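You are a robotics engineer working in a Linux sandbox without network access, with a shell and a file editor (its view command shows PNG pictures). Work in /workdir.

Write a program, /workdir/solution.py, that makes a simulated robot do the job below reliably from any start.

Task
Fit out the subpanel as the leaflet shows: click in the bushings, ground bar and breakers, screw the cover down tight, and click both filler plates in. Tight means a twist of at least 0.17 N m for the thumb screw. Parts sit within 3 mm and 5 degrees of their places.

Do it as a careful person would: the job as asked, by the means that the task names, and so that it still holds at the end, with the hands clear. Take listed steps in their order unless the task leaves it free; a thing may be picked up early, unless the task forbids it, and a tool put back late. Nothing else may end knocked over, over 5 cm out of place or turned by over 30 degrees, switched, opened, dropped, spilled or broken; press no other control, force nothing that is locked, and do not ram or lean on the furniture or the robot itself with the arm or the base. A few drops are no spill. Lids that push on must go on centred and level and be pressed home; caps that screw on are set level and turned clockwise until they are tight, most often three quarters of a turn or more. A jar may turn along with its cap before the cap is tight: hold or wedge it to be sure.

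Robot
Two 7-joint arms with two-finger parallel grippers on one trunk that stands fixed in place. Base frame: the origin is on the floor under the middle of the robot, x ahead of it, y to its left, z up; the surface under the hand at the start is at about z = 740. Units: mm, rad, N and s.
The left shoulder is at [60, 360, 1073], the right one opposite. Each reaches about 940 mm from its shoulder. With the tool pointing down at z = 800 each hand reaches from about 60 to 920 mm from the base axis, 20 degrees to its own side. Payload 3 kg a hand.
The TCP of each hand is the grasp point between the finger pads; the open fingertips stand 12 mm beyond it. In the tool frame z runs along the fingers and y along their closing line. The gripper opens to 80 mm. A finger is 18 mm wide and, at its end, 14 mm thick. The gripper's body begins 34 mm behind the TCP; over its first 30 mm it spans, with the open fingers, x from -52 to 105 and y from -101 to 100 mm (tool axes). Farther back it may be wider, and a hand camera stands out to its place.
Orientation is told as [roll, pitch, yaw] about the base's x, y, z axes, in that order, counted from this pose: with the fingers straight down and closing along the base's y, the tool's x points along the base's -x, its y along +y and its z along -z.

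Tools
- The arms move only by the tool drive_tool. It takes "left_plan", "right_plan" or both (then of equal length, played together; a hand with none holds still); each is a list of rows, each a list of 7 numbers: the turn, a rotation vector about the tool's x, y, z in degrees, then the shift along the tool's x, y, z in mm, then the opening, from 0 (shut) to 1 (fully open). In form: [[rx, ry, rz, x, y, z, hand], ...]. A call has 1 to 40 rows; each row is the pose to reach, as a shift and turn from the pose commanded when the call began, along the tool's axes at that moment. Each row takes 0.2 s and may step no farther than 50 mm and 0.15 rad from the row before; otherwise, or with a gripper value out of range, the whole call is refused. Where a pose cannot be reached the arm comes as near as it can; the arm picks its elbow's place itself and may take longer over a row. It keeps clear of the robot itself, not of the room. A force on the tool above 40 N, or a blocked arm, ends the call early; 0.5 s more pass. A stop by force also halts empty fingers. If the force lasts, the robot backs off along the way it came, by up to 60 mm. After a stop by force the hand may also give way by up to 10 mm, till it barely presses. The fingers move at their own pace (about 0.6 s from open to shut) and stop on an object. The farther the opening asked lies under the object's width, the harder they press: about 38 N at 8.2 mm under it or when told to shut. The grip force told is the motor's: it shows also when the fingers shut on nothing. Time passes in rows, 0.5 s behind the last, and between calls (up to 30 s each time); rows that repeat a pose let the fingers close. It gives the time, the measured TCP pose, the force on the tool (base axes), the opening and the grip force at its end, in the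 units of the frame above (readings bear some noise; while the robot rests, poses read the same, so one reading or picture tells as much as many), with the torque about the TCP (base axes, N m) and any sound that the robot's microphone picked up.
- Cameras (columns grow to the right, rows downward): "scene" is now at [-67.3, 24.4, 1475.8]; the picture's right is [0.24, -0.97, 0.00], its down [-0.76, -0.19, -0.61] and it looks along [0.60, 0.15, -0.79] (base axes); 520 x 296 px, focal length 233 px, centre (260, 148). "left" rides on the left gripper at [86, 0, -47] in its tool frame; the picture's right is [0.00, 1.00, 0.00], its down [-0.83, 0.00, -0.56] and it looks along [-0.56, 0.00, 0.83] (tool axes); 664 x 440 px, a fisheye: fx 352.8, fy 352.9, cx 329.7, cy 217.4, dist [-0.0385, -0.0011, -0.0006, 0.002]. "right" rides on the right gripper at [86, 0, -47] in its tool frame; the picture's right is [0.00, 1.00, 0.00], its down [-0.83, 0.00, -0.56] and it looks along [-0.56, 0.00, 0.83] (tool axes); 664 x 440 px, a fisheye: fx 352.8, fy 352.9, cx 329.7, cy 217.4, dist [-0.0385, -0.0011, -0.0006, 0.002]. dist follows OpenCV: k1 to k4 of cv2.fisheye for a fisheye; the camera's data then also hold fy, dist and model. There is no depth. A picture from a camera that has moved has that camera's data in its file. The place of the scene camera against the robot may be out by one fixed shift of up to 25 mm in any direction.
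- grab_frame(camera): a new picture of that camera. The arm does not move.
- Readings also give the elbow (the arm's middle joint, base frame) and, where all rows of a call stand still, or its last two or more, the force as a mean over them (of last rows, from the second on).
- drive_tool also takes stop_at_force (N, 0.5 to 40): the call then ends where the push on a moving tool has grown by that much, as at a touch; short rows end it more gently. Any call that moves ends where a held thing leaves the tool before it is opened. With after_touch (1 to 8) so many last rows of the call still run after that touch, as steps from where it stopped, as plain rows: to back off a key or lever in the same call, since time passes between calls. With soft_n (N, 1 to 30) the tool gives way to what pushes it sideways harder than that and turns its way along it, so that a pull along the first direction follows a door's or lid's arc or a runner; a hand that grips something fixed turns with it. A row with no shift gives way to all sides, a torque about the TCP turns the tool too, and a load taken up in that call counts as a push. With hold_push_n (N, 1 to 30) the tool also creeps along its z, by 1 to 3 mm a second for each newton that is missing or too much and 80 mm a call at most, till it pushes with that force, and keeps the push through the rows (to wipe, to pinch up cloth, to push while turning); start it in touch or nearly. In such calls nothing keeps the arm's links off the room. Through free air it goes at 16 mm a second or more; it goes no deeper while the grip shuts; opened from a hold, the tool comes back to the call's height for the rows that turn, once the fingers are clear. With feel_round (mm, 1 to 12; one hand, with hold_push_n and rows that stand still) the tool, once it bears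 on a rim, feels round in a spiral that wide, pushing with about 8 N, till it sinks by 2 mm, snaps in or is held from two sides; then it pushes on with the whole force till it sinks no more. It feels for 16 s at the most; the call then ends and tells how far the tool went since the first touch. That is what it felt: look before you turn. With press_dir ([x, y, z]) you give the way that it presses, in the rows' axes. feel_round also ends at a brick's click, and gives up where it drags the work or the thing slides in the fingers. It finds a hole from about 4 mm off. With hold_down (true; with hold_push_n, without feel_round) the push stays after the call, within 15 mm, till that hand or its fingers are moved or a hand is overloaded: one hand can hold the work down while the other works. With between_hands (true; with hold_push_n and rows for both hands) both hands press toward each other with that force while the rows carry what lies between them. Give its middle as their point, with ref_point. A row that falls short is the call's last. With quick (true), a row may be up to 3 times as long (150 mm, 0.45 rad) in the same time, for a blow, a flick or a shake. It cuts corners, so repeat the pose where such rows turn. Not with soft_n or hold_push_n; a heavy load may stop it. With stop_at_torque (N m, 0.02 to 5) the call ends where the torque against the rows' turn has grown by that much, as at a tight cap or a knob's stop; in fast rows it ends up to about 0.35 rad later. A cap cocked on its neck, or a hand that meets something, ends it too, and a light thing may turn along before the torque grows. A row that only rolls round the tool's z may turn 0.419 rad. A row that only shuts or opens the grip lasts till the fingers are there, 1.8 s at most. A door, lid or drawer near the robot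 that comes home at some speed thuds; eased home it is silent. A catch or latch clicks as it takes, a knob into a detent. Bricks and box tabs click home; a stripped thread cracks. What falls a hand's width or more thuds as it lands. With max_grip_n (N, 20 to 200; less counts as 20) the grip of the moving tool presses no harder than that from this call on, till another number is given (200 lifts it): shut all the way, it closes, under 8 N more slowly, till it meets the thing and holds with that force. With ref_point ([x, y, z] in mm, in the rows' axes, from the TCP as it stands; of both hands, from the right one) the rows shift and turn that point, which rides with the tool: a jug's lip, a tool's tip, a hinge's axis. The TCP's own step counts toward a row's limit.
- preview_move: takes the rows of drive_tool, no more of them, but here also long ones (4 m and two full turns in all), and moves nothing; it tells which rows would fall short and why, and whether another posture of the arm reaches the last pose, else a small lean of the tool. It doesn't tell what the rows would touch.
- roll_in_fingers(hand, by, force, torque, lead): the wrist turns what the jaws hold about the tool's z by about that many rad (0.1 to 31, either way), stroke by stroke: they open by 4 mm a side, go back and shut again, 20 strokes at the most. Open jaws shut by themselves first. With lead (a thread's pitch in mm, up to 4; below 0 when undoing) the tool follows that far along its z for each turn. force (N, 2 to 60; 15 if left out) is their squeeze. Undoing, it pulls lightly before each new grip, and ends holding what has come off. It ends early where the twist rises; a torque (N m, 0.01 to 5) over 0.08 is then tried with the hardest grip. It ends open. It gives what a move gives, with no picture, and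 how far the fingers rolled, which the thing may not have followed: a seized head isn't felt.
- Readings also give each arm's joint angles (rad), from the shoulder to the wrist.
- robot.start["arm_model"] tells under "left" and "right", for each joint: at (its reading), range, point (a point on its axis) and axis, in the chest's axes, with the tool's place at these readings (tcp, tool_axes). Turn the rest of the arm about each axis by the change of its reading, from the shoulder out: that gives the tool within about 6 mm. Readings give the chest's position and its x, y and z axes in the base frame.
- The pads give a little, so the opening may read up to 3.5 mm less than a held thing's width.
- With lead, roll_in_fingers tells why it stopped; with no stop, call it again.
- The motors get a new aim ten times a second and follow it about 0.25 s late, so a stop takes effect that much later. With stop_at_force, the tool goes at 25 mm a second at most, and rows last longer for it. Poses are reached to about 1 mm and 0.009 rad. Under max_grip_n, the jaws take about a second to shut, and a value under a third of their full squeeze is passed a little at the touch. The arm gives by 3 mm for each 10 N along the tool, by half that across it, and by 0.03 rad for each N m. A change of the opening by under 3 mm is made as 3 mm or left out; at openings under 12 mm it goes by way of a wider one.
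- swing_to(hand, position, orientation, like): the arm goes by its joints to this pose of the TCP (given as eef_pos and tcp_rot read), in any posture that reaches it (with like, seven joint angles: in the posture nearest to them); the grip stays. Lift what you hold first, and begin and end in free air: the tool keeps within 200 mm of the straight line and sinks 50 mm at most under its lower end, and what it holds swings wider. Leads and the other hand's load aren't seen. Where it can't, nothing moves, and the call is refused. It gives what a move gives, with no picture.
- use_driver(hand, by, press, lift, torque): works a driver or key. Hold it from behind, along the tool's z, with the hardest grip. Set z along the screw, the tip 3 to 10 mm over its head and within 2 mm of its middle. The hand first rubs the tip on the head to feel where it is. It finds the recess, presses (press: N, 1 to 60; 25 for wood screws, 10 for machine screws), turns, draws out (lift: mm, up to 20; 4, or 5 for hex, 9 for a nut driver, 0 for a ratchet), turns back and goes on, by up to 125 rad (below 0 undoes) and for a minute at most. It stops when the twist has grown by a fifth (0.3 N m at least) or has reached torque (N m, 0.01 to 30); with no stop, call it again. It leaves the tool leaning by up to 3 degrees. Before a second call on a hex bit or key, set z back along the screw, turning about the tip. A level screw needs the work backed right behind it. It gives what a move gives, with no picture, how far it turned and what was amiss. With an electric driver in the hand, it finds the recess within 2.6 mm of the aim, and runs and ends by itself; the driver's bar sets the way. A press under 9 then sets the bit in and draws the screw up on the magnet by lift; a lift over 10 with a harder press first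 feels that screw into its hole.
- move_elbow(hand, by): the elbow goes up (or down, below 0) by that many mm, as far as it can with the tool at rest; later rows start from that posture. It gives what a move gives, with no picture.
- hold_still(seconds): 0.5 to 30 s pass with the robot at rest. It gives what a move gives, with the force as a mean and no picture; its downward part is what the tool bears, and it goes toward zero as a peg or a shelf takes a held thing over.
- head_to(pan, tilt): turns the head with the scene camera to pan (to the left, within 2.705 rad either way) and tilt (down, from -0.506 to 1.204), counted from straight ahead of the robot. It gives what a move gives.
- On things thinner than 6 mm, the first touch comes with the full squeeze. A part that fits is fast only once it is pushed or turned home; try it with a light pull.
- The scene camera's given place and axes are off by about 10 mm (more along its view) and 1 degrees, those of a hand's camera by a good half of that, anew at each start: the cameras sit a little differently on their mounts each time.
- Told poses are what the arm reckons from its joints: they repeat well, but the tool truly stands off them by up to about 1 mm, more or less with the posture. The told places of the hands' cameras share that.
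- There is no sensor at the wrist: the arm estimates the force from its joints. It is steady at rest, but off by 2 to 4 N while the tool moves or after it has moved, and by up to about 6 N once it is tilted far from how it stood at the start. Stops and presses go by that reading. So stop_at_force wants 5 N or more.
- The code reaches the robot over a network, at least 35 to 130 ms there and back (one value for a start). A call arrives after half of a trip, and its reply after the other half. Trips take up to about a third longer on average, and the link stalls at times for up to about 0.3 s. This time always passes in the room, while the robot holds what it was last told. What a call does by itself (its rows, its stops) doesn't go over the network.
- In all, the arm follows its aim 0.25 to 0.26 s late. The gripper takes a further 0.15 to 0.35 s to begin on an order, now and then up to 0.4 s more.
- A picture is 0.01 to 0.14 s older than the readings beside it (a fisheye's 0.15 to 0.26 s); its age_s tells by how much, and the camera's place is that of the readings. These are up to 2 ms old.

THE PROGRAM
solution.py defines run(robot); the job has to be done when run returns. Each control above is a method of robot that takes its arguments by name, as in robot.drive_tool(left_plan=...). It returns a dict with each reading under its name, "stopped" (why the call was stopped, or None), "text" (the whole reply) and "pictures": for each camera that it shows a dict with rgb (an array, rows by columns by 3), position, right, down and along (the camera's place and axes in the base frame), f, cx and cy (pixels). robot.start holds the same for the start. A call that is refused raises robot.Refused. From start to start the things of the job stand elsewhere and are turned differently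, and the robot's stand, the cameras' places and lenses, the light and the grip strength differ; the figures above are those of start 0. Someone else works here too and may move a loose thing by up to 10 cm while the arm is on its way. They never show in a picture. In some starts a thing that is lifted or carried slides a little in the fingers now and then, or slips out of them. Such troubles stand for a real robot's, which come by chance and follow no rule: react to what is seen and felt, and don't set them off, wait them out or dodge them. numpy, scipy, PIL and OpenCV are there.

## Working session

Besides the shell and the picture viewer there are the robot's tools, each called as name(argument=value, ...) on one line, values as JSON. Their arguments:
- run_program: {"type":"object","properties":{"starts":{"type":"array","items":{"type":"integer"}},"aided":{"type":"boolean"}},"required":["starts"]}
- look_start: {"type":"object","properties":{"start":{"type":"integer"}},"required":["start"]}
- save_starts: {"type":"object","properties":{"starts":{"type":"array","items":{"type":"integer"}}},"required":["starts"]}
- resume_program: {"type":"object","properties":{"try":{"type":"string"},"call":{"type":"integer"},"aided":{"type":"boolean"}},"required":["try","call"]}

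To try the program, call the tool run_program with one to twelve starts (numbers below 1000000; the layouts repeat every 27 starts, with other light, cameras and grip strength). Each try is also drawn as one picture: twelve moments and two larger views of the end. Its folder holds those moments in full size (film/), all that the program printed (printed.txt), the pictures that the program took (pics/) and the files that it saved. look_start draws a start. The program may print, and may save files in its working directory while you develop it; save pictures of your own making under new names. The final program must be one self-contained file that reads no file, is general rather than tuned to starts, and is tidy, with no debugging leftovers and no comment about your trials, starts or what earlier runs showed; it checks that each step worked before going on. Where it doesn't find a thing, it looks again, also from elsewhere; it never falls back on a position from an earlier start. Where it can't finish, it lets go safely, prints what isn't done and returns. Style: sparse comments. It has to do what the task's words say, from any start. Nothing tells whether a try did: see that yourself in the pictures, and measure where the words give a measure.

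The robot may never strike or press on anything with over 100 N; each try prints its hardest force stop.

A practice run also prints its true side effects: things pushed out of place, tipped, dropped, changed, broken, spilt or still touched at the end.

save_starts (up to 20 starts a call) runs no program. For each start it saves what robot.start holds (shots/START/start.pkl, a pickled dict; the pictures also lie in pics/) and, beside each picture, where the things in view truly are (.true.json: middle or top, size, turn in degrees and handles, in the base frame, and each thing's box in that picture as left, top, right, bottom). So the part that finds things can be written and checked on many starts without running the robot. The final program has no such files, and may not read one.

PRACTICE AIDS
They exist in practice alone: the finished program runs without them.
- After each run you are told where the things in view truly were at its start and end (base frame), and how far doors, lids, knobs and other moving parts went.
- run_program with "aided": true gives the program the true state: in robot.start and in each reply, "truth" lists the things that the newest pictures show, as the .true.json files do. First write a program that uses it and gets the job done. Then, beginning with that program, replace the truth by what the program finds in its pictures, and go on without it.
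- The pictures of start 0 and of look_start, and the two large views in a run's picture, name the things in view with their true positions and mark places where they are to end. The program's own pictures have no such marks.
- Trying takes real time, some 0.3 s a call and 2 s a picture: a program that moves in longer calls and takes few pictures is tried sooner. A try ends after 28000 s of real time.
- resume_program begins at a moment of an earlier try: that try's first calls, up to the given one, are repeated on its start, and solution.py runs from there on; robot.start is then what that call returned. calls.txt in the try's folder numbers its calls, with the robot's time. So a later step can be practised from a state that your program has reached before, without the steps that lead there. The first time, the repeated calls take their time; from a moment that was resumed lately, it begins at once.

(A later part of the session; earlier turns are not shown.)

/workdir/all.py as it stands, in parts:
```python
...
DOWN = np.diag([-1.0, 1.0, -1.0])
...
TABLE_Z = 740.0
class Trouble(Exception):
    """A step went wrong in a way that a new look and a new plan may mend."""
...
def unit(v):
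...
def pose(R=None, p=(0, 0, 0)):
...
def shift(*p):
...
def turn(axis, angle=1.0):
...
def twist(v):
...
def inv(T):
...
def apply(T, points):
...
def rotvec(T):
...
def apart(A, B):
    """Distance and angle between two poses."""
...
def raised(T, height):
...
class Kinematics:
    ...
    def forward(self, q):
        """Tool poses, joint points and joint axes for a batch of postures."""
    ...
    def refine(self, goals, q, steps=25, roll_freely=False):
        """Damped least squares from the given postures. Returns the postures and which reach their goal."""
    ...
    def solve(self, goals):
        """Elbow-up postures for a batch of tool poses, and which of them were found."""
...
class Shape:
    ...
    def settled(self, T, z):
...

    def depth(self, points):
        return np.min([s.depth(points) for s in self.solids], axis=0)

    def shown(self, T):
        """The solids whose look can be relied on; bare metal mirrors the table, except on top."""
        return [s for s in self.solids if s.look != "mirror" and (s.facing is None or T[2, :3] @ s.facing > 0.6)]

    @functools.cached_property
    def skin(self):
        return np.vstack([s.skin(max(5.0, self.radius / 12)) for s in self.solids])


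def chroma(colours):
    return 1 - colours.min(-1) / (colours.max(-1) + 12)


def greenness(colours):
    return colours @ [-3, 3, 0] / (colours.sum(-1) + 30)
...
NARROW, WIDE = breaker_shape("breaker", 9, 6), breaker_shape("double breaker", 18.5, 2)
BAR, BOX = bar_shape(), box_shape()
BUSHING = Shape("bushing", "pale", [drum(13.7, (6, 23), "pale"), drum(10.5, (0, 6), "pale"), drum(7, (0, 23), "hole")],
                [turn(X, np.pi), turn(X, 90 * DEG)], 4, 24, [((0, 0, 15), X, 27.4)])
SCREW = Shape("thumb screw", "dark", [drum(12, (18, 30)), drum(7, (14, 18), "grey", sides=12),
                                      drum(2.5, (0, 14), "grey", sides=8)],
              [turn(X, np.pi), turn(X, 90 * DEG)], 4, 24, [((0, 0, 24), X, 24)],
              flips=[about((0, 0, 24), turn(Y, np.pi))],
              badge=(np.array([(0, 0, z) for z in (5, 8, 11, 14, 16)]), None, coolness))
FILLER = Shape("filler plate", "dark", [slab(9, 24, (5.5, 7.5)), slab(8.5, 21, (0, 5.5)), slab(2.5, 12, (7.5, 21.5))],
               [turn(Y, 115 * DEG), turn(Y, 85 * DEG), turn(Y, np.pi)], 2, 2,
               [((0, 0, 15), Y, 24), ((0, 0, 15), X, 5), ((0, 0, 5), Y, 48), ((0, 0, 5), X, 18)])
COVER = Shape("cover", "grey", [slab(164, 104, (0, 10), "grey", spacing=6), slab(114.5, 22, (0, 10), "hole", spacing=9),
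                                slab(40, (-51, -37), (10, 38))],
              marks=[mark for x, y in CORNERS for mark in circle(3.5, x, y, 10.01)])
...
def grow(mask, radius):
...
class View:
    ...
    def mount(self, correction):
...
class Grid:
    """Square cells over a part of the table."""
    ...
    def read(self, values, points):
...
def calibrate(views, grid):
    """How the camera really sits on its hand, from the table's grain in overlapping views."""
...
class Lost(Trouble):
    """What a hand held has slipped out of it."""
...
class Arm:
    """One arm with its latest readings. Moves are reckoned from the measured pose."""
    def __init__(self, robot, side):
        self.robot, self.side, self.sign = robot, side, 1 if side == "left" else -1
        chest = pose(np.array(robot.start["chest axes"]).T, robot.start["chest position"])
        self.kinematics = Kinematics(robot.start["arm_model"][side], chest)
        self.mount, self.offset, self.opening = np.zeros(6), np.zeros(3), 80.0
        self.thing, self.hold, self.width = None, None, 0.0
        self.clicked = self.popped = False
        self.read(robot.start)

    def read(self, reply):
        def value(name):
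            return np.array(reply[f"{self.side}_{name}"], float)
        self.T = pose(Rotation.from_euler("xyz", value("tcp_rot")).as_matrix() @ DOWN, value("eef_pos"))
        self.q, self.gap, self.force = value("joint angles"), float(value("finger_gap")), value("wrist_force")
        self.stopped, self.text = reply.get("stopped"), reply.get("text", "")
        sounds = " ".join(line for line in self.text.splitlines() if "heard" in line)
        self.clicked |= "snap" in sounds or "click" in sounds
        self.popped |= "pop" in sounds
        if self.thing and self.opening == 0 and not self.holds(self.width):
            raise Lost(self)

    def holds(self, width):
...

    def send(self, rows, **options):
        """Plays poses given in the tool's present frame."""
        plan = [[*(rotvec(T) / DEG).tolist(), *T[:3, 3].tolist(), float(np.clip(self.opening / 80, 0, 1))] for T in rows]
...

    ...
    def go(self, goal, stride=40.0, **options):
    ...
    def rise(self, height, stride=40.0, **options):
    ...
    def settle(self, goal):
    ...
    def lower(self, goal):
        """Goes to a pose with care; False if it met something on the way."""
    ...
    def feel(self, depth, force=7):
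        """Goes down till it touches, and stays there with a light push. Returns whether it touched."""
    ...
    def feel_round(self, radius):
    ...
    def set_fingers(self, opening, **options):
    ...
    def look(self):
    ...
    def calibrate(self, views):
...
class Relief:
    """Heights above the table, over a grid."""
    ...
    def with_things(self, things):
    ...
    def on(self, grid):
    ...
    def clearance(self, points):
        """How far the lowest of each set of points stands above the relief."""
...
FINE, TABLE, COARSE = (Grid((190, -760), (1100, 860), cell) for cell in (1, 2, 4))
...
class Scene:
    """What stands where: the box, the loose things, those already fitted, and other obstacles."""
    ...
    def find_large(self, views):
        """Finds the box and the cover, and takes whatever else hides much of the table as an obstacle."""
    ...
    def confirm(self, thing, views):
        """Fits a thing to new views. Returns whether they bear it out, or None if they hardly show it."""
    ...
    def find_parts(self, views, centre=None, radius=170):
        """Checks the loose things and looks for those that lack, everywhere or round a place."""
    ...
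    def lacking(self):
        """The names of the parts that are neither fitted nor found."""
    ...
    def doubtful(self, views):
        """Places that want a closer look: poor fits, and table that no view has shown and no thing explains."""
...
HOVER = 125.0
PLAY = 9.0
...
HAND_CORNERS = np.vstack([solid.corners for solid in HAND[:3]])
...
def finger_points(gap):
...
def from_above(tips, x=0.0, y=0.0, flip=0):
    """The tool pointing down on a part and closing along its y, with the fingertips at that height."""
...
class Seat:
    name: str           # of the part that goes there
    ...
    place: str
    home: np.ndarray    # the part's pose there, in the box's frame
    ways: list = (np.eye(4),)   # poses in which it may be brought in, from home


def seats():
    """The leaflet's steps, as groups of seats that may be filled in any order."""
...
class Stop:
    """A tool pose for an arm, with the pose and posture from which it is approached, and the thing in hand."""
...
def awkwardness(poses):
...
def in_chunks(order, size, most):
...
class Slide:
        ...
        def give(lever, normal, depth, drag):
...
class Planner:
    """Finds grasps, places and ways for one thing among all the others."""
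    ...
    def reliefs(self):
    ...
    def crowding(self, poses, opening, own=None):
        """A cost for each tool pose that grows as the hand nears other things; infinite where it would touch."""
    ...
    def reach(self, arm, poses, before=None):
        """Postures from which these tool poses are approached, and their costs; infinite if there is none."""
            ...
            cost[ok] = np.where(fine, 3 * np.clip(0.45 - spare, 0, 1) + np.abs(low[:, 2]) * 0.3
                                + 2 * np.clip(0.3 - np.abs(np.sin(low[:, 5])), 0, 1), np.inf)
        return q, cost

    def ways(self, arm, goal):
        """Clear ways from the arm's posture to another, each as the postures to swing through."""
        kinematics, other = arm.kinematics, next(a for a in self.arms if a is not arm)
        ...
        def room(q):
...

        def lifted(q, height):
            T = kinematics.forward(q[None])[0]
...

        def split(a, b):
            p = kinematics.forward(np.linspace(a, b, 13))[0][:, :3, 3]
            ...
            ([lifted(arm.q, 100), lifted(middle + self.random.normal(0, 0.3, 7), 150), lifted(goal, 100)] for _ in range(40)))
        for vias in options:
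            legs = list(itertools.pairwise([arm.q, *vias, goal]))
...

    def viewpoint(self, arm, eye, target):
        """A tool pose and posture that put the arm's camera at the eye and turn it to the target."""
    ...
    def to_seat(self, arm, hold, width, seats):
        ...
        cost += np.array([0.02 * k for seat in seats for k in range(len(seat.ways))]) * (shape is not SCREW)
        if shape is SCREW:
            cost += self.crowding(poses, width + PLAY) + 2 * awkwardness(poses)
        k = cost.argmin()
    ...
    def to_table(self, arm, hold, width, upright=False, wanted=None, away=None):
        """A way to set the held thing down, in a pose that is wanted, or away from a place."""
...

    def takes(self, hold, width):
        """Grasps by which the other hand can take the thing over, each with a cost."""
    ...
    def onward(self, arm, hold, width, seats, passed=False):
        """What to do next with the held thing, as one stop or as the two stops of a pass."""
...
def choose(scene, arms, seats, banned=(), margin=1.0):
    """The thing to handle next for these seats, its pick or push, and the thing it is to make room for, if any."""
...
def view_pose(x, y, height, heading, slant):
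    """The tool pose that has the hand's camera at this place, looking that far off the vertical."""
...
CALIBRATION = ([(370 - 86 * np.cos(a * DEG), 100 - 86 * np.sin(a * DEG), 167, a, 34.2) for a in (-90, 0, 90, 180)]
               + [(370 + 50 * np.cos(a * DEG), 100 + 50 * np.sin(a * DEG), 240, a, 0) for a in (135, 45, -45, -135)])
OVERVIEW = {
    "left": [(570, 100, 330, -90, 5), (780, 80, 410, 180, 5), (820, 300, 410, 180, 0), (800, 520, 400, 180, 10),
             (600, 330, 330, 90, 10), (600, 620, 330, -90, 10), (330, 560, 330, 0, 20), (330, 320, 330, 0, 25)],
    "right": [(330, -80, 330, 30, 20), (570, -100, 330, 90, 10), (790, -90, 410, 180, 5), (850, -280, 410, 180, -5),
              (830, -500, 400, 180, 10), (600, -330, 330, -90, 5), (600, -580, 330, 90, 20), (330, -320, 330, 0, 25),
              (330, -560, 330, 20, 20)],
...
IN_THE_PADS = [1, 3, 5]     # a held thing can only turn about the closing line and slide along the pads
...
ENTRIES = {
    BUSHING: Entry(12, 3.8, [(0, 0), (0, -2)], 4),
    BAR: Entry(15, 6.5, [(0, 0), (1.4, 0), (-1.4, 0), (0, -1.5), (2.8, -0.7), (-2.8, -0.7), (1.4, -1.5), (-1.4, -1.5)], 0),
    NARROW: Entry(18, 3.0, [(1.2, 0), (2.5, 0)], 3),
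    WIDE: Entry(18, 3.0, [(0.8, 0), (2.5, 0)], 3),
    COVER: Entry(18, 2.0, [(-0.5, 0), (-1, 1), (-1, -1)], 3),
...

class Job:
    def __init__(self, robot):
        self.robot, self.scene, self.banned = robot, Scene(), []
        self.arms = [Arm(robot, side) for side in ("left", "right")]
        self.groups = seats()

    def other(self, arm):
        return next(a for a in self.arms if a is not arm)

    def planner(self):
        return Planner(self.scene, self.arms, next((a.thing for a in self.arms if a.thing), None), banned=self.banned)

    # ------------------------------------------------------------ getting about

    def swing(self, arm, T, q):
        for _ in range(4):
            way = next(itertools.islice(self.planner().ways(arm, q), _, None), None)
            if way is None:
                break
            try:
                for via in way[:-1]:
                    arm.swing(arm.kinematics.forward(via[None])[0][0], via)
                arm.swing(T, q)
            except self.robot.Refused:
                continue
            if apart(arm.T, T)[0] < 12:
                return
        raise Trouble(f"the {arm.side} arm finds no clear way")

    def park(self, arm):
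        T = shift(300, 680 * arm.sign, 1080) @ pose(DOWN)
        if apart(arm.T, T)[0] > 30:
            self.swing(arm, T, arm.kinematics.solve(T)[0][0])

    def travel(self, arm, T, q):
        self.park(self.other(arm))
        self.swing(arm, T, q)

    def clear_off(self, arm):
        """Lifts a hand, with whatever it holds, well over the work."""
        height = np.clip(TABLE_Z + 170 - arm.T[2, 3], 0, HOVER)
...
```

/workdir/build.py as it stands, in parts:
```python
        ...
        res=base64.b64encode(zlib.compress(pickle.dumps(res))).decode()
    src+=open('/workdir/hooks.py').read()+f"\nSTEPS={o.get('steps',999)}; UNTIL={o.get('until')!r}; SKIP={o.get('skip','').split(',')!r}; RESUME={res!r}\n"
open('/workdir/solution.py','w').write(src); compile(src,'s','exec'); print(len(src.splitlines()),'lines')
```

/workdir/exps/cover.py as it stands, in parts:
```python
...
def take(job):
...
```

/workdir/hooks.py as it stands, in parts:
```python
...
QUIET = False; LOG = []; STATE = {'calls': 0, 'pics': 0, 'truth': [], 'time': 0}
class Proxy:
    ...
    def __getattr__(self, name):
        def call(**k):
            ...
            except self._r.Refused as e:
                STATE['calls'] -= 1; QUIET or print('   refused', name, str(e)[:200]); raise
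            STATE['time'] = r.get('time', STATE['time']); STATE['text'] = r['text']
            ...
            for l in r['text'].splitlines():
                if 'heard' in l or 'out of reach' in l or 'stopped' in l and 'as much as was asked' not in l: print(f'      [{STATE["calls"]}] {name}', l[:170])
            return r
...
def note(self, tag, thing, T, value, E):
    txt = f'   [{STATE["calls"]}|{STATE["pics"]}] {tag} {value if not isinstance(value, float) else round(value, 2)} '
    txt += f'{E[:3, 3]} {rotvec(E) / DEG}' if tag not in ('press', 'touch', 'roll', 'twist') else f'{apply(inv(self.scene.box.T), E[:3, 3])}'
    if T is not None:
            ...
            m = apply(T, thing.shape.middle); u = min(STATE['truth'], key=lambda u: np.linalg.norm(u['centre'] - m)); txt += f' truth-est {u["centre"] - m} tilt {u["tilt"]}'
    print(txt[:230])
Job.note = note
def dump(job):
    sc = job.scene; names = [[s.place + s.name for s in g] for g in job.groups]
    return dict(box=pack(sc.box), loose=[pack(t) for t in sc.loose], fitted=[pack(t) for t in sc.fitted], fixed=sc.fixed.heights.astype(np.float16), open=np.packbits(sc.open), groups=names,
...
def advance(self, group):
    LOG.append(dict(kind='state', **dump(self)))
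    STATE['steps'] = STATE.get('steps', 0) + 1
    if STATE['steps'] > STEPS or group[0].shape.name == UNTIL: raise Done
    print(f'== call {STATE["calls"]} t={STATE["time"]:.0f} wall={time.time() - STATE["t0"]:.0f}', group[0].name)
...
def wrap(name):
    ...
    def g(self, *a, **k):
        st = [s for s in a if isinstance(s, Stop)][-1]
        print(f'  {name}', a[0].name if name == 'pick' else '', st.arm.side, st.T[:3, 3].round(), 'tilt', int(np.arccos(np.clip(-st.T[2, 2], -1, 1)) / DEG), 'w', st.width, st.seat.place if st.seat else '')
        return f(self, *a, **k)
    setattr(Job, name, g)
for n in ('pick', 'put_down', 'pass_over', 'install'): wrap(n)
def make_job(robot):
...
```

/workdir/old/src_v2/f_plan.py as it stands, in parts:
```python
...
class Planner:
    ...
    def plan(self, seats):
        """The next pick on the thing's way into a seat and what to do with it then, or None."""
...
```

```bash
cd /workdir; export OMP_NUM_THREADS=1 OPENBLAS_NUM_THREADS=1; python - <<'E'
p='/workdir/src/d_arm.py'; s=open(p).read()
s=s.replace('''        self.clicked = self.popped = False
''','''        self.clicked, self.pops = False, 0
''')
s=s.replace('''        self.popped |= "pop" in sounds
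        if self.thing and self.opening == 0 and not self.holds(self.width):
            raise Lost(self)
''','''        self.pops += sounds.count("pop")
        if self.thing and self.opening == 0 and (not self.holds(self.width) or "left the tool" in self.text):
            raise Lost(self)
''')
s=s.replace('''    def send(self, rows, **options):''','''    def take_stock(self):
        """After a slip: lets the fingers finish closing, and keeps whatever still hangs in them."""
        thing, self.thing = self.thing, None
        self.read(self.robot.hold_still(seconds=1.0))
        if self.gap > 2:
            self.thing, self.width = thing, self.gap

    def send(self, rows, **options):''')
open(p,'w').write(s)

p='/workdir/src/f_plan.py'; s=open(p).read()
s=s.replace('''    ways: list = (np.eye(4),)   # poses in which it may be brought in, from home
''','''    ways: list = (np.eye(4),)   # poses in which it may be brought in, from home
    thing: Thing = None
    done: bool = False
''')
a=s.index("        def lifted(q, height):"); b=s.index("        def split(a, b):")
s=s[:a]+'''        def moved(q, way):
            return kinematics.refine(shift(way) @ kinematics.forward(q[None])[0], q[None], 12)[0][0]

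        def lifted(q, height):
            return moved(q, (-0.3 * height * (kinematics.forward(q[None])[0][0, 0, 3] > 650), 0, height))

        def postures(vias):
            return np.vstack([np.linspace(a, b, int(np.abs(b - a).max() / 0.04) + 4)
                              for a, b in itertools.pairwise([arm.q, *vias, goal])])

        def risk(vias):
            return TABLE.read(self.hazards, kinematics.forward(postures(vias))[0][:, :3, 3]).sum()

'''+s[b:]
a=s.index("        for vias in options:"); b=s.index("    def viewpoint(")
s=s[:a]+'''        if arm.thing and arm.thing.shape is not COVER and risk([]) > 6:
            detours = [[moved(arm.q + (goal - arm.q) * k / count, self.random.normal((0, 0, 15), (130, 130, 10)))
                        for k in range(1, count)] for count in (2, 3) * 40]
            options = itertools.chain(sorted([[], *detours], key=risk)[:30], options)
        for vias in options:
            if room(postures(vias)).min() > least:
                return [q for a, b in itertools.pairwise([arm.q, *vias, goal]) for q in split(a, b)]

'''+s[b:]
s=s.replace('''    def ways(self, arm, goal):
        """Clear ways from the arm's posture to another, each as the postures to swing through."""''','''    @functools.cached_property
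    def hazards(self):
        """How bad each place of the table is for a thing to fall on."""
        box = Relief(TABLE).with_things([self.scene.box]).heights > 5
        cluttered = Relief(TABLE).with_things(self.others).heights > 0
        return 0.08 + np.max([1.0 * grow(box, 22), 0.6 * grow(~self.scene.open, 25), 0.2 * grow(cluttered, 12)], axis=0)

    def way(self, arm, goal):
        """A clear way from the arm's posture to another, as the postures to swing through, or None.
        A load is carried over bare table where that can be done."""''')
s=s.replace('''        if shape is SCREW:
            cost += self.crowding(poses, width + PLAY) + 2 * awkwardness(poses)''','''        if shape is SCREW:
            cost += self.crowding(poses, width + PLAY) + 2 * awkwardness(poses)''')
s=s.replace('''    def takes(self, hold, width):''','''    def nearest_place(self, arm):
        """A way to set the held thing down as it hangs, as near as there is room."""
        load = apply(arm.hold, self.thing.shape.skin)
        lowest = min(apply(arm.T, points)[:, 2].min() - spare
                     for points, spare in ((load, 0), (finger_points(round(arm.gap)), 2.5), (HAND_CORNERS, 6)))
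        ways = Grid((-400, -500), (400, 500), 20).points(TABLE_Z - lowest).reshape(-1, 3)
        closed, opening = Relief(TABLE, 99 * grow(~self.scene.open, 10)), min(arm.gap + PLAY + 6, 80)
        for some in in_chunks(np.argsort(np.linalg.norm(ways, axis=1)), 60, len(ways)):
            poses = np.array([shift(way) @ arm.T for way in ways[some]])
            under = apply(poses, load) * (1, 1, 0) + TABLE_Z * Z
            poses = poses[(self.reliefs[2].clearance(under) > -1) & (closed.clearance(under) > -1) & (under[..., 0].min(1) > 230)]
            poses = poses[np.isfinite(self.crowding(poses, opening))]
            for T, q, cost in zip(poses, *self.reach(arm, poses)):
                if np.isfinite(cost):
                    beneath = np.linalg.norm((T - arm.T)[:2, 3]) < 1
                    return Stop(arm, T, arm.T if beneath else raised(T, HOVER), q, cost, arm.hold, arm.width, opening)

    def above(self, poses, arms=None):
        """The best arm and way of bringing a tool to one of these poses, or None."""
        stops = [Stop(arm, T, raised(T, HOVER), q, cost + 0.3 * np.abs(q - arm.q).sum())
                 for arm in arms or self.arms for T, q, cost in zip(poses, *self.reach(arm, poses)) if np.isfinite(cost)]
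        return min(stops, key=lambda stop: stop.cost, default=None)

    def takes(self, hold, width):''')
s=s.replace("def above(self, poses, arms=None)","def above(self, poses)").replace("for arm in arms or self.arms for T, q","for arm in self.arms for T, q")
s=s.replace("+ 2 * np.clip(0.3 - np.abs(np.sin(low[:, 5])), 0, 1), np.inf)","+ 2 * np.clip(0.3 - np.abs(np.sin(low[:, 5])), 0, 1) + 3 * np.clip(low[:, 3] - 2.6, 0, 1), np.inf)")
open(p,'w').write(s)

p='/workdir/src/g_job.py'; s=open(p).read()
a=s.index("class Job:")
s=s[:a]+'''class Job:
    def __init__(self, robot):
        self.robot, self.scene, self.groups = robot, Scene(), seats()
        self.arms = [Arm(robot, side) for side in ("left", "right")]
        self.attempt = None     # the stop that is being tried
        self.banned = []        # sides and tool poses that have led to trouble
        self.unsure = []        # places to look at again
        self.searches = 0

    def other(self, arm):
        return next(a for a in self.arms if a is not arm)

    def planner(self):
        return Planner(self.scene, self.arms, next((a.thing for a in self.arms if a.thing), None), banned=self.banned)

    # ------------------------------------------------------------ getting about

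    def swing(self, arm, T, q):
        """Takes an arm to a pose and posture; where a swing is refused, it goes a part of the way straight."""
        def tool_at(posture):
            return arm.kinematics.forward(posture[None])[0][0]

        for _ in range(7):
            way = self.planner().way(arm, q)
            if way is None:
                break
            try:
                for via in way:
                    arm.swing(T if via is way[-1] else tool_at(via), via)
            except self.robot.Refused:
                part = tool_at(arm.q + (via - arm.q) * min(1, 0.4 / np.abs(via - arm.q).max()))
                if not arm.go(part, 25) or apart(arm.T, part)[0] > 25:
                    break
            if np.all(np.array(apart(arm.T, T)) < (12, 0.1)):
                return
        raise Trouble(f"the {arm.side} arm finds no clear way")

    def park(self, arm):
        T = shift(300, 680 * arm.sign, 1080) @ pose(DOWN)
        if apart(arm.T, T)[0] > 30:
            self.swing(arm, T, arm.kinematics.solve(T)[0][0])

    def travel(self, arm, T, q):
        if np.any(np.array(apart(arm.T, T)) > (3, 0.03)):
            self.park(self.other(arm))
            self.swing(arm, T, q)

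    def approach(self, stop):
        self.attempt = stop
        self.travel(stop.arm, stop.before, stop.q)

    def clear_off(self, arm):
        """Lifts a hand, with whatever it holds, well over the work."""
        height = np.clip(TABLE_Z + 170 - arm.T[2, 3], 0, HOVER)
        if height > 5 and self.draw_back(arm, min(25, height) * Z):
            arm.rise(height - min(25, height), 25)

    def draw_back(self, arm, way):
        """Takes the hand off the work, edging toward the box's middle if it catches there."""
        goal, inward = shift(way) @ arm.T, unit((self.scene.box.middle - arm.T[:3, 3]) * (1, 1, 0))
        for k in range(4):
            if arm.go(shift(2 * k * inward) @ goal, 6, stop_at_force=12 + 4 * k):
                return True
            arm.go(shift(2 * inward - Z) @ arm.T)
        return False

    # ------------------------------------------------------------ looking

    def pictures_from(self, arm, places):
        views = []
        for T, q in places:
            try:
                self.travel(arm, T, q)
            except Trouble:
                continue
            views.append(arm.look())
        return views

    def survey(self):
        """Pictures of the whole table; the first round also shows how the cameras sit."""
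        views = []
        for arm in self.arms:
            fresh = not arm.mount.any()
            poses = np.array([view_pose(*place) for place in CALIBRATION * fresh + OVERVIEW[arm.side]])
            postures, cost = self.planner().reach(arm, poses, poses)
            postures, found = arm.kinematics.solve(poses)
            mine = self.pictures_from(arm, zip(poses[found], postures[found]))
            if fresh:
                arm.calibrate(mine)
            views += mine
        if not self.scene.box and not self.scene.find_large(views):
            raise Trouble("the box or its cover is not to be seen")
        self.scene.find_parts(views)
        for place in self.scene.doubtful(views)[:6]:
            if self.scene.lacking():
                self.look_round(place)

    def views_round(self, target):
        planner, views = Planner(self.scene, self.arms), []
        start = 2.4 * self.searches
        for arm in sorted(self.arms, key=lambda a: -a.sign * (target[1] - 20)):
            for radius, height in ((100, 270), (200, 330)):
                for a in start + np.arange(5) * 0.4 * np.pi:
                    eye = target + (radius * np.cos(a), radius * np.sin(a), height)
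                    found = len(views) < 5 and planner.viewpoint(arm, eye, target)
                    views += self.pictures_from(arm, [found] if found else [])
            if len(views) >= 3:
                break
        return views

    def look_round(self, place):
        """Looks at a place from several sides and brings the scene up to date there."""
        views = self.views_round(np.r_[place[:2], TABLE_Z])
        if views:
            self.scene.find_parts(views, place)
        self.note("look", None, None, self.scene.lacking(), shift(place))

    def search(self):
        self.searches += 1
        self.survey()

    def note(self, *_):
        pass

    # ------------------------------------------------------------ handling

    def grip(self, thing, stop, goal):
        arm = stop.arm
        error = inv(arm.T) @ goal
        arm.set_fingers(0)
        if not arm.holds(stop.width):
            self.note("miss", None, None, arm.gap, error)
            arm.set_fingers(stop.opening)
            raise Trouble(f"the {arm.side} hand did not get hold of the {thing.name}")
        slid = np.zeros(6)
        slid[IN_THE_PADS] = np.r_[rotvec(error), error[:3, 3]][IN_THE_PADS]
        arm.thing, arm.hold, arm.width = thing, twist(slid) @ stop.hold, stop.width

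    def release(self, arm, opening):
        arm.thing.T = arm.T @ arm.hold
        arm.thing = None
        arm.set_fingers(opening)

    def go_down_to(self, thing, stop):
        """Brings the fingers down beside a thing, by a last look from over it. Returns the tool's pose, or
        None if the look calls for a new plan."""
        arm, planned, name = stop.arm, thing.T, thing.name
        self.approach(stop)
        arm.opening = stop.opening
        arm.go(stop.before)
        seen = self.scene.confirm(thing, [arm.look()])
        if seen is False:
            raise Trouble(f"the {name} is not where it was")
        self.note("pick", thing, thing.T, thing.share, inv(planned) @ thing.T)
        upright_and_round = thing.shape.round and abs(planned[2, 2]) > 0.9 and thing.T[2, 2] * planned[2, 2] > 0
        goal = (shift((thing.T - planned)[:3, 3]) if upright_and_round else thing.T @ inv(planned)) @ stop.T
        if thing.name != name or np.any(np.array(apart(goal, stop.T)) > (3.5, 0.08)):
            return None
        arm.go(raised(goal, 85), 25)
        if not arm.lower(goal):
            self.note("met", None, None, arm.force, inv(goal) @ arm.T)
            raise Trouble(f"the {arm.side} hand met something on its way to the {name}")
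        return goal

    def pick(self, thing, stop):
        goal = self.go_down_to(thing, stop)
        if goal is None:
            return False
        self.grip(thing, stop, goal)
        self.scene.loose.remove(thing)
        self.unsure.append(thing.middle)
        stop.arm.rise(15, 5)
        stop.arm.rise(HOVER - 15, 25)
        if stop.arm.stopped:
            raise Trouble(f"the {thing.name} caught on something")
        self.unsure.pop()
        return True

    def push(self, thing, stop):
        arm, way = stop.arm, (stop.end - stop.T)[:3, 3]
        if self.go_down_to(thing, stop) is None:
            return
        self.unsure.append(thing.middle + way)
        self.scene.loose.remove(thing)
        arm.go(shift(way) @ arm.T, 5, stop_at_force=10)
        self.note("pushed", None, None, arm.stopped, inv(stop.end) @ arm.T)
        arm.go(shift(-4 * unit(way)) @ arm.T)
        self.clear_off(arm)

    def put_down(self, stop):
        arm, thing = stop.arm, stop.arm.thing
        self.approach(stop)
        if arm.T[2, 3] > stop.T[2, 3] + 85:
            arm.go(raised(stop.T, 85), 25)
        if arm.T[2, 3] > stop.T[2, 3] + 14 and not arm.lower(raised(stop.T, 14)):
            if arm.T[2, 3] > stop.T[2, 3] + 30 or not arm.stopped:
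                raise Trouble(f"the {thing.name} met something on its way down")
        else:
            arm.rise(-16, 1.5, stop_at_force=5)
        self.note("down", None, None, arm.T[2, 3] - stop.T[2, 3], inv(stop.T) @ arm.T)
        self.release(arm, stop.opening)
        thing.T = thing.shape.settled(stop.T @ stop.hold, TABLE_Z)
        self.scene.loose.append(thing)
        if arm.T[2, 3] > stop.T[2, 3] + 5:
            self.unsure.append(thing.middle)
        arm.rise(30, 8)
        arm.rise(HOVER - 30)

    def pass_over(self, give, take):
        giver, taker, thing = give.arm, take.arm, give.arm.thing
        self.attempt = give
        self.travel(giver, give.T, give.q)
        giver.settle(give.T)
        self.swing(taker, take.before, take.q)
        taker.opening = take.opening
        goal = giver.T @ giver.hold @ inv(take.hold)
        try:
            taker.settle(goal @ shift(0, 0, -45))
            if not taker.lower(goal):
                raise Trouble("the hands met in passing")
            self.grip(thing, take, goal)
        except Trouble:
            taker.go(take.before, 15)
            self.park(taker)
            raise
        self.release(giver, give.opening)
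        giver.step(shift(0, 0, -25), 8)
        giver.step(shift(0, 0, -75))
        self.park(giver)
        taker.step(shift(0, 0, -30), 10)

    # ------------------------------------------------------------ fitting

    def enter(self, arm, goal):
        """Feels the held part into its seat. Those that are gripped deep enough are clicked in at once."""
        shape, axes = arm.thing.shape, self.scene.box.T[:3, :2]
        entry = ENTRIES[shape]
        beside = shift(axes @ (3 if shape in (NARROW, WIDE) else 0, 0)) @ goal
        arm.settle(raised(beside, 80))
        if not arm.lower(raised(beside, entry.free + 4)) and arm.T[2, 3] - goal[2, 3] > entry.free + 12:
            return False
        for offset in entry.offsets:
            arm.settle(shift(*(axes @ offset)[:2], max(entry.free, arm.T[2, 3] - goal[2, 3] - 2)) @ goal)
            arm.feel(arm.T[2, 3] - goal[2, 3] + 4)
            self.note("feel", arm.thing, None, arm.T[2, 3] - goal[2, 3], shift((arm.T - goal)[:3, 3] @ self.scene.box.T[:3, :3]))
            for _ in range(2 * bool(entry.spiral)):
                if arm.T[2, 3] - goal[2, 3] > entry.entered and not arm.clicked:
                    arm.feel_round(entry.spiral)
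                    self.note("round", arm.thing, None, arm.T[2, 3] - goal[2, 3], shift((arm.T - goal)[:3, 3] @ self.scene.box.T[:3, :3]))
            height = arm.T[2, 3] - goal[2, 3]
            if shape in (NARROW, WIDE, FILLER):
                if height < 13 and self.press(arm) and arm.T[2, 3] - goal[2, 3] < 10:
                    return True
            elif height < entry.entered:
                return True
            arm.go(raised(arm.T, max(goal[2, 3] + entry.free - arm.T[2, 3], 0) + 5), 5)
        return False

    def press(self, arm):
        """Pushes down till something clicks, harder if need be. Returns whether it did."""
        for force in (30, 38):
            arm.rise(-force / 2.2 - 3, 1.5, stop_at_force=force)
            self.note("press", None, None, arm.clicked, arm.T)
            if arm.clicked:
                break
        return arm.clicked

    def install(self, stop):
        arm, thing, seat = stop.arm, stop.arm.thing, stop.seat
        self.approach(stop)
        arm.clicked = False
        if not self.enter(arm, stop.T):
            raise Trouble(f"the {thing.name} does not go into {seat.place}")
        arm.rise(1.5)
        self.release(arm, stop.width + (3.5 if seat.shape is BUSHING else 6))
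        felt = (thing.T - self.scene.box.T @ seat.home)[:3, 3] * (1, 1, 0) * (seat.shape is SCREW)
        thing.T = shift(felt) @ self.scene.box.T @ seat.home
        seat.thing, seat.done = thing, arm.clicked and seat.shape in (NARROW, WIDE, FILLER, BUSHING)
        self.scene.fitted.append(thing)
        self.draw_back(arm, -30 * arm.T[:3, 2] if seat.shape is BAR else 30 * Z)
        if seat.done or seat.shape in (BAR, SCREW):
            self.clear_off(arm)

    def touch(self, T, gap=0):
        """Lets the fingertips down on a place, closing along its y. Returns the arm and the height it feels."""
        stop = self.planner().above(np.array([T @ from_above(0, flip=flip) for flip in (0, 1)]))
        if not stop:
            raise Trouble("no hand reaches a part to press it")
        arm = stop.arm
        if np.abs(stop.q - arm.q).max() > 0.7 or np.linalg.norm((arm.T - stop.T)[:2, 3]) > 25:
            for each in self.arms:
                self.clear_off(each)
            self.approach(stop)
        arm.go(raised(stop.T, 50), 25)
        arm.set_fingers(gap)
        arm.clicked = False
        if arm.lower(raised(stop.T, 12)):
            arm.feel(18)
        self.note("touch", None, None, arm.T[2, 3] - stop.T[2, 3], arm.T)
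        return arm, arm.T[2, 3] - stop.T[2, 3]

    def press_home(self, seat):
        """Presses on a part in its seat. Returns whether it clicked, or else lies as low as it should."""
        place, gap = TOPS[seat.shape]
        arm, height = self.touch(seat.thing.T @ place, gap)
        top = arm.T[2, 3] - height
        home = -2.5 < height < 9 and (self.press(arm) or abs(arm.T[2, 3] - top) < 1) and arm.T[2, 3] - top < 2.5
        self.draw_back(arm, 25 * Z)
        self.clear_off(arm)
        return home

    def lies_flat(self, seat):
        for x, y in ((-120, -75), (-120, 75), (120, 75), (120, -75)):
            arm, height = self.touch(seat.thing.T @ shift(x, y, 10))
            self.clear_off(arm)
            if abs(height) > 3:
                return False
        return True

    def screw_down(self, seat):
        """Turns a screw that stands in its hole till it is tight. Returns whether it is."""
        stop = self.planner().above(seat.thing.T @ SCREW.alike @ from_above(27))
        if not stop:
            raise Trouble(f"no hand reaches the screw in {seat.place}")
        arm = stop.arm
        self.approach(stop)
        arm.opening = 38
        arm.go(raised(stop.T, 40), 25)
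        arm.settle(raised(stop.T, 15))
        if not arm.lower(stop.T):
            raise Trouble("the fingers met the screw")
        for _ in range(3):
            arm.read(self.robot.roll_in_fingers(hand=arm.side, by=20, torque=0.22, lead=1.0))
            self.note("roll", None, None, arm.text[:300], arm.T)
            if arm.stopped:
                break
        arm.set_fingers(0)
        arm.send([turn(Z, 0.03 * k) for k in range(1, 21)], stop_at_torque=0.35)
        tight = arm.holds(24) and bool(arm.stopped)
        self.note("twist", None, None, arm.text[:900], arm.T)
        arm.set_fingers(38)
        self.clear_off(arm)
        return tight

    def finish(self, seat):
        """Makes a part fast that has been set into its seat; one that won't is loose again."""
        seat.done = {SCREW: self.screw_down, COVER: self.lies_flat}.get(seat.shape, self.press_home)(seat)
        if not seat.done:
            thing, seat.thing = seat.thing, None
            self.scene.fitted.remove(thing)
            self.unsure.append(thing.middle)
            raise Trouble(f"the {seat.name} is not fast in {seat.place}")

    def press_again(self):
        """Something has come out of its catch: presses the parts in reach, the latest first, till it is back."""
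        filled = [seat for group in self.groups for seat in group if seat.done]
        covered = any(seat.shape is COVER for seat in filled)
        pops = sum(arm.pops for arm in self.arms)
        for seat in sorted(filled, key=lambda s: -self.scene.fitted.index(s.thing)):
            if pops > 0 and seat.shape in TOPS and not (covered and seat.shape in (BUSHING, BAR)):
                self.finish(seat)
                pops -= any(arm.clicked for arm in self.arms)
        for arm in self.arms:
            arm.pops = 0

    # ------------------------------------------------------------ the order of work

    def advance(self, group):
        """Takes one part a step on its way into one of a group's free seats."""
        for banned, margin in ((self.banned, 1.0), (self.banned, 0.4), ([], 1.0), ([], 0.4)):
            choice = choose(self.scene, self.arms, group, banned, margin)
            if choice:
                self.banned = banned
                break
        else:
            self.unsure += [t.middle for t in self.scene.loose if t.name == group[0].name][:1]
            raise Trouble(f"no hand can get at a {group[0].name}")
        thing, stop, hindered = choice
        arm = stop.arm
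        self.unsure.append(thing.middle)
        picked = self.pick(thing, stop) if stop.end is None else self.push(thing, stop)
        self.unsure.pop(0)
        if not picked:
            return
        planner = self.planner()
        if hindered:
            stop = planner.to_table(arm, arm.hold, arm.width, away=hindered.middle)
        else:
            stop = planner.onward(arm, arm.hold, arm.width, group)
        if isinstance(stop, tuple):
            self.pass_over(*stop)
            arm = self.other(arm)
            stop = planner.onward(arm, arm.hold, arm.width, group, passed=True)
        if not stop:
            raise Trouble(f"there is nowhere to take the {thing.name}")
        (self.install if stop.seat else self.put_down)(stop)

    def mend(self):
        """Empties the hands and looks again wherever things may have moved."""
        for arm in self.arms:
            if arm.thing:
                stop = self.planner().nearest_place(arm)
                if not stop or stop.before is not arm.T:
                    self.clear_off(arm)
                stop = stop or self.planner().to_table(arm, arm.hold, arm.width)
                if not stop:
                    raise Trouble(f"there is nowhere to set the {arm.thing.name} down")
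                self.put_down(stop)
                self.scene.loose.pop()
                self.unsure.append(stop.T[:3, 3])
        while self.unsure:
            for arm in self.arms:
                self.clear_off(arm)
            place = self.unsure[-1]
            self.unsure = [p for p in self.unsure if np.linalg.norm((p - place)[:2]) > 70]
            self.look_round(place)

    def step(self):
        """Does the next thing that the job needs. Returns False when there is nothing left to do."""
        self.attempt = None
        self.mend()
        group = next(([s for s in group if not s.done] for group in self.groups if not all(s.done for s in group)), [])
        started = [seat for seat in group if seat.thing]
        if not self.scene.box:
            self.survey()
        elif started:
            self.finish(started[0])
        elif any(arm.pops for arm in self.arms):
            self.press_again()
        elif not group:
            return False
        elif group[0].name in self.scene.lacking() and (self.searches < 2 or all(t.name != group[0].name for t in self.scene.loose)):
            self.search()
        else:
            self.advance(group)
        return True

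    def run(self):
        best, patience = 0, PATIENCE
        while patience > 0:
            try:
                if not self.step():
                    break
                patience -= 1
            except Lost as lost:
                print(lost)
                lost.arm.take_stock()
                self.unsure.append(lost.arm.T[:3, 3])
                patience -= 1
            except Trouble as trouble:
                print(trouble)
                if self.attempt:
                    self.banned = self.banned[-9:] + [(self.attempt.arm.side, self.attempt.T)]
                patience -= 3
            if sum(seat.done for group in self.groups for seat in group) > best:
                best, patience, self.searches, self.banned = best + 1, PATIENCE, 0, []
        self.withdraw()
        for seat in itertools.chain(*self.groups):
            if not seat.done:
                print(f"not done: {seat.name} in {seat.place}")

    def withdraw(self):
        """Lets go of everything and takes the hands clear."""
        self.unsure = []
        for arm in self.arms * 2:
            try:
                if arm.thing:
                    self.mend()
                self.clear_off(arm)
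                self.park(arm)
            except Lost:
                arm.thing = None
            except Trouble as trouble:
                print(trouble)


def run(robot):
    Job(robot).run()
'''
s=s.replace('''

class Job:''','''# Where shut or nearly shut fingertips press each part home.
TOPS = {
    BUSHING: (shift(0, 0, 23) @ turn(Z, np.pi / 2), 0),
    BAR: (shift(0, 2, 16) @ turn(Z, np.pi / 2), 0),
    NARROW: (shift(0, 0, 53), 15),
    WIDE: (shift(0, 0, 53), 15),
    FILLER: (shift(0, 0, 21.5), 0),
}
PATIENCE = 40       # steps in which one more part has to be fitted; a step with trouble counts thrice


class Job:''')
s=s.replace("            postures, cost = self.planner().reach(arm, poses, poses)\n","")
open(p,'w').write(s)

s=open('/workdir/hooks.py').read()
s=s.replace("STATE['calls'] -= 1; QUIET or print('   refused', name, str(e)[:200]); raise","STATE['calls'] -= 1; QUIET or print('   refused', name, str(e)[:60], k.get('hand'), np.array(k.get('position', [])), np.array(k.get('like', []))); raise")
s=s.replace("if tag not in ('press', 'touch', 'roll', 'twist')","if tag not in ('press', 'touch', 'roll', 'twist')").replace("print(txt[:230])","print(txt[:230] if tag not in ('roll', 'twist') else txt)")
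s=s.replace("names = [[s.place + s.name for s in g] for g in job.groups]","names = [[s.place + s.name for s in g if not s.done] for g in job.groups]")
s=s.replace("""    STATE['steps'] = STATE.get('steps', 0) + 1
""","""    STATE['steps'] = STATE.get('steps', 0) + 1
""")
s=s.replace("a[0].name if name == 'pick' else ''","a[0].name if name in ('pick', 'push') else ''").replace("st.seat.place if st.seat else '')","st.seat.place if st.seat else '' if st.end is None else (st.opening, (st.end - st.T)[:3, 3]))").replace("('pick', 'put_down',","('pick', 'push', 'put_down',")
s=s.replace("if 'heard' in l or 'out of reach' in l or 'stopped' in l and 'as much as was asked' not in l: print(f'      [{STATE[\"calls\"]}] {name}', l[:170])","if 'heard' in l or 'out of reach' in l or 'stopped' in l and 'as much as was asked' not in l: print(f'      [{STATE[\"calls\"]}] {name}', l.split('; the commanded')[0][:150], np.array(r[k['hand'] + '_eef_pos']) if 'hand' in k else '')")
s+='''
_print = print
def print(*a, **k):
    import io
    b = io.StringIO(); _print(*a, file=b); line = b.getvalue(); open('full.txt', 'a').write(line)
    if not line.startswith(('  ', '==')) or line.startswith('  File'): _print(f'{STATE["calls"]}', line, end='')
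'''
open('/workdir/hooks.py','w').write(s)
E
grep -n "ways(" src/*.py; python build.py; python -m pyflakes all.py 2>/dev/null | head
```

```text
2397 lines
```

```bash
cd /workdir; python - <<'E'
p='/workdir/src/g_job.py'; s=open(p).read()
s=s.replace('''        self.scene.loose.remove(thing)
        self.unsure.append(thing.middle)
        stop.arm.rise(15, 5)''','''        self.scene.loose.remove(thing)
        stop.arm.rise(15, 5)''').replace('''caught on something")
        self.unsure.pop()
''','''caught on something")
''')
s=s.replace("SCREW.alike @ from_above(27))","SCREW.alike @ from_above(27), rolling=True)")
open(p,'w').write(s)
p='/workdir/src/f_plan.py'; s=open(p).read()
s=s.replace("def above(self, poses):","def above(self, poses, rolling=False):").replace("cost + 0.3 * np.abs(q - arm.q).sum())","cost + 0.3 * np.abs(q - arm.q).sum() + rolling * abs(q[6] + 0.8))")
open(p,'w').write(s)
E
python build.py
```

```text
2395 lines
```

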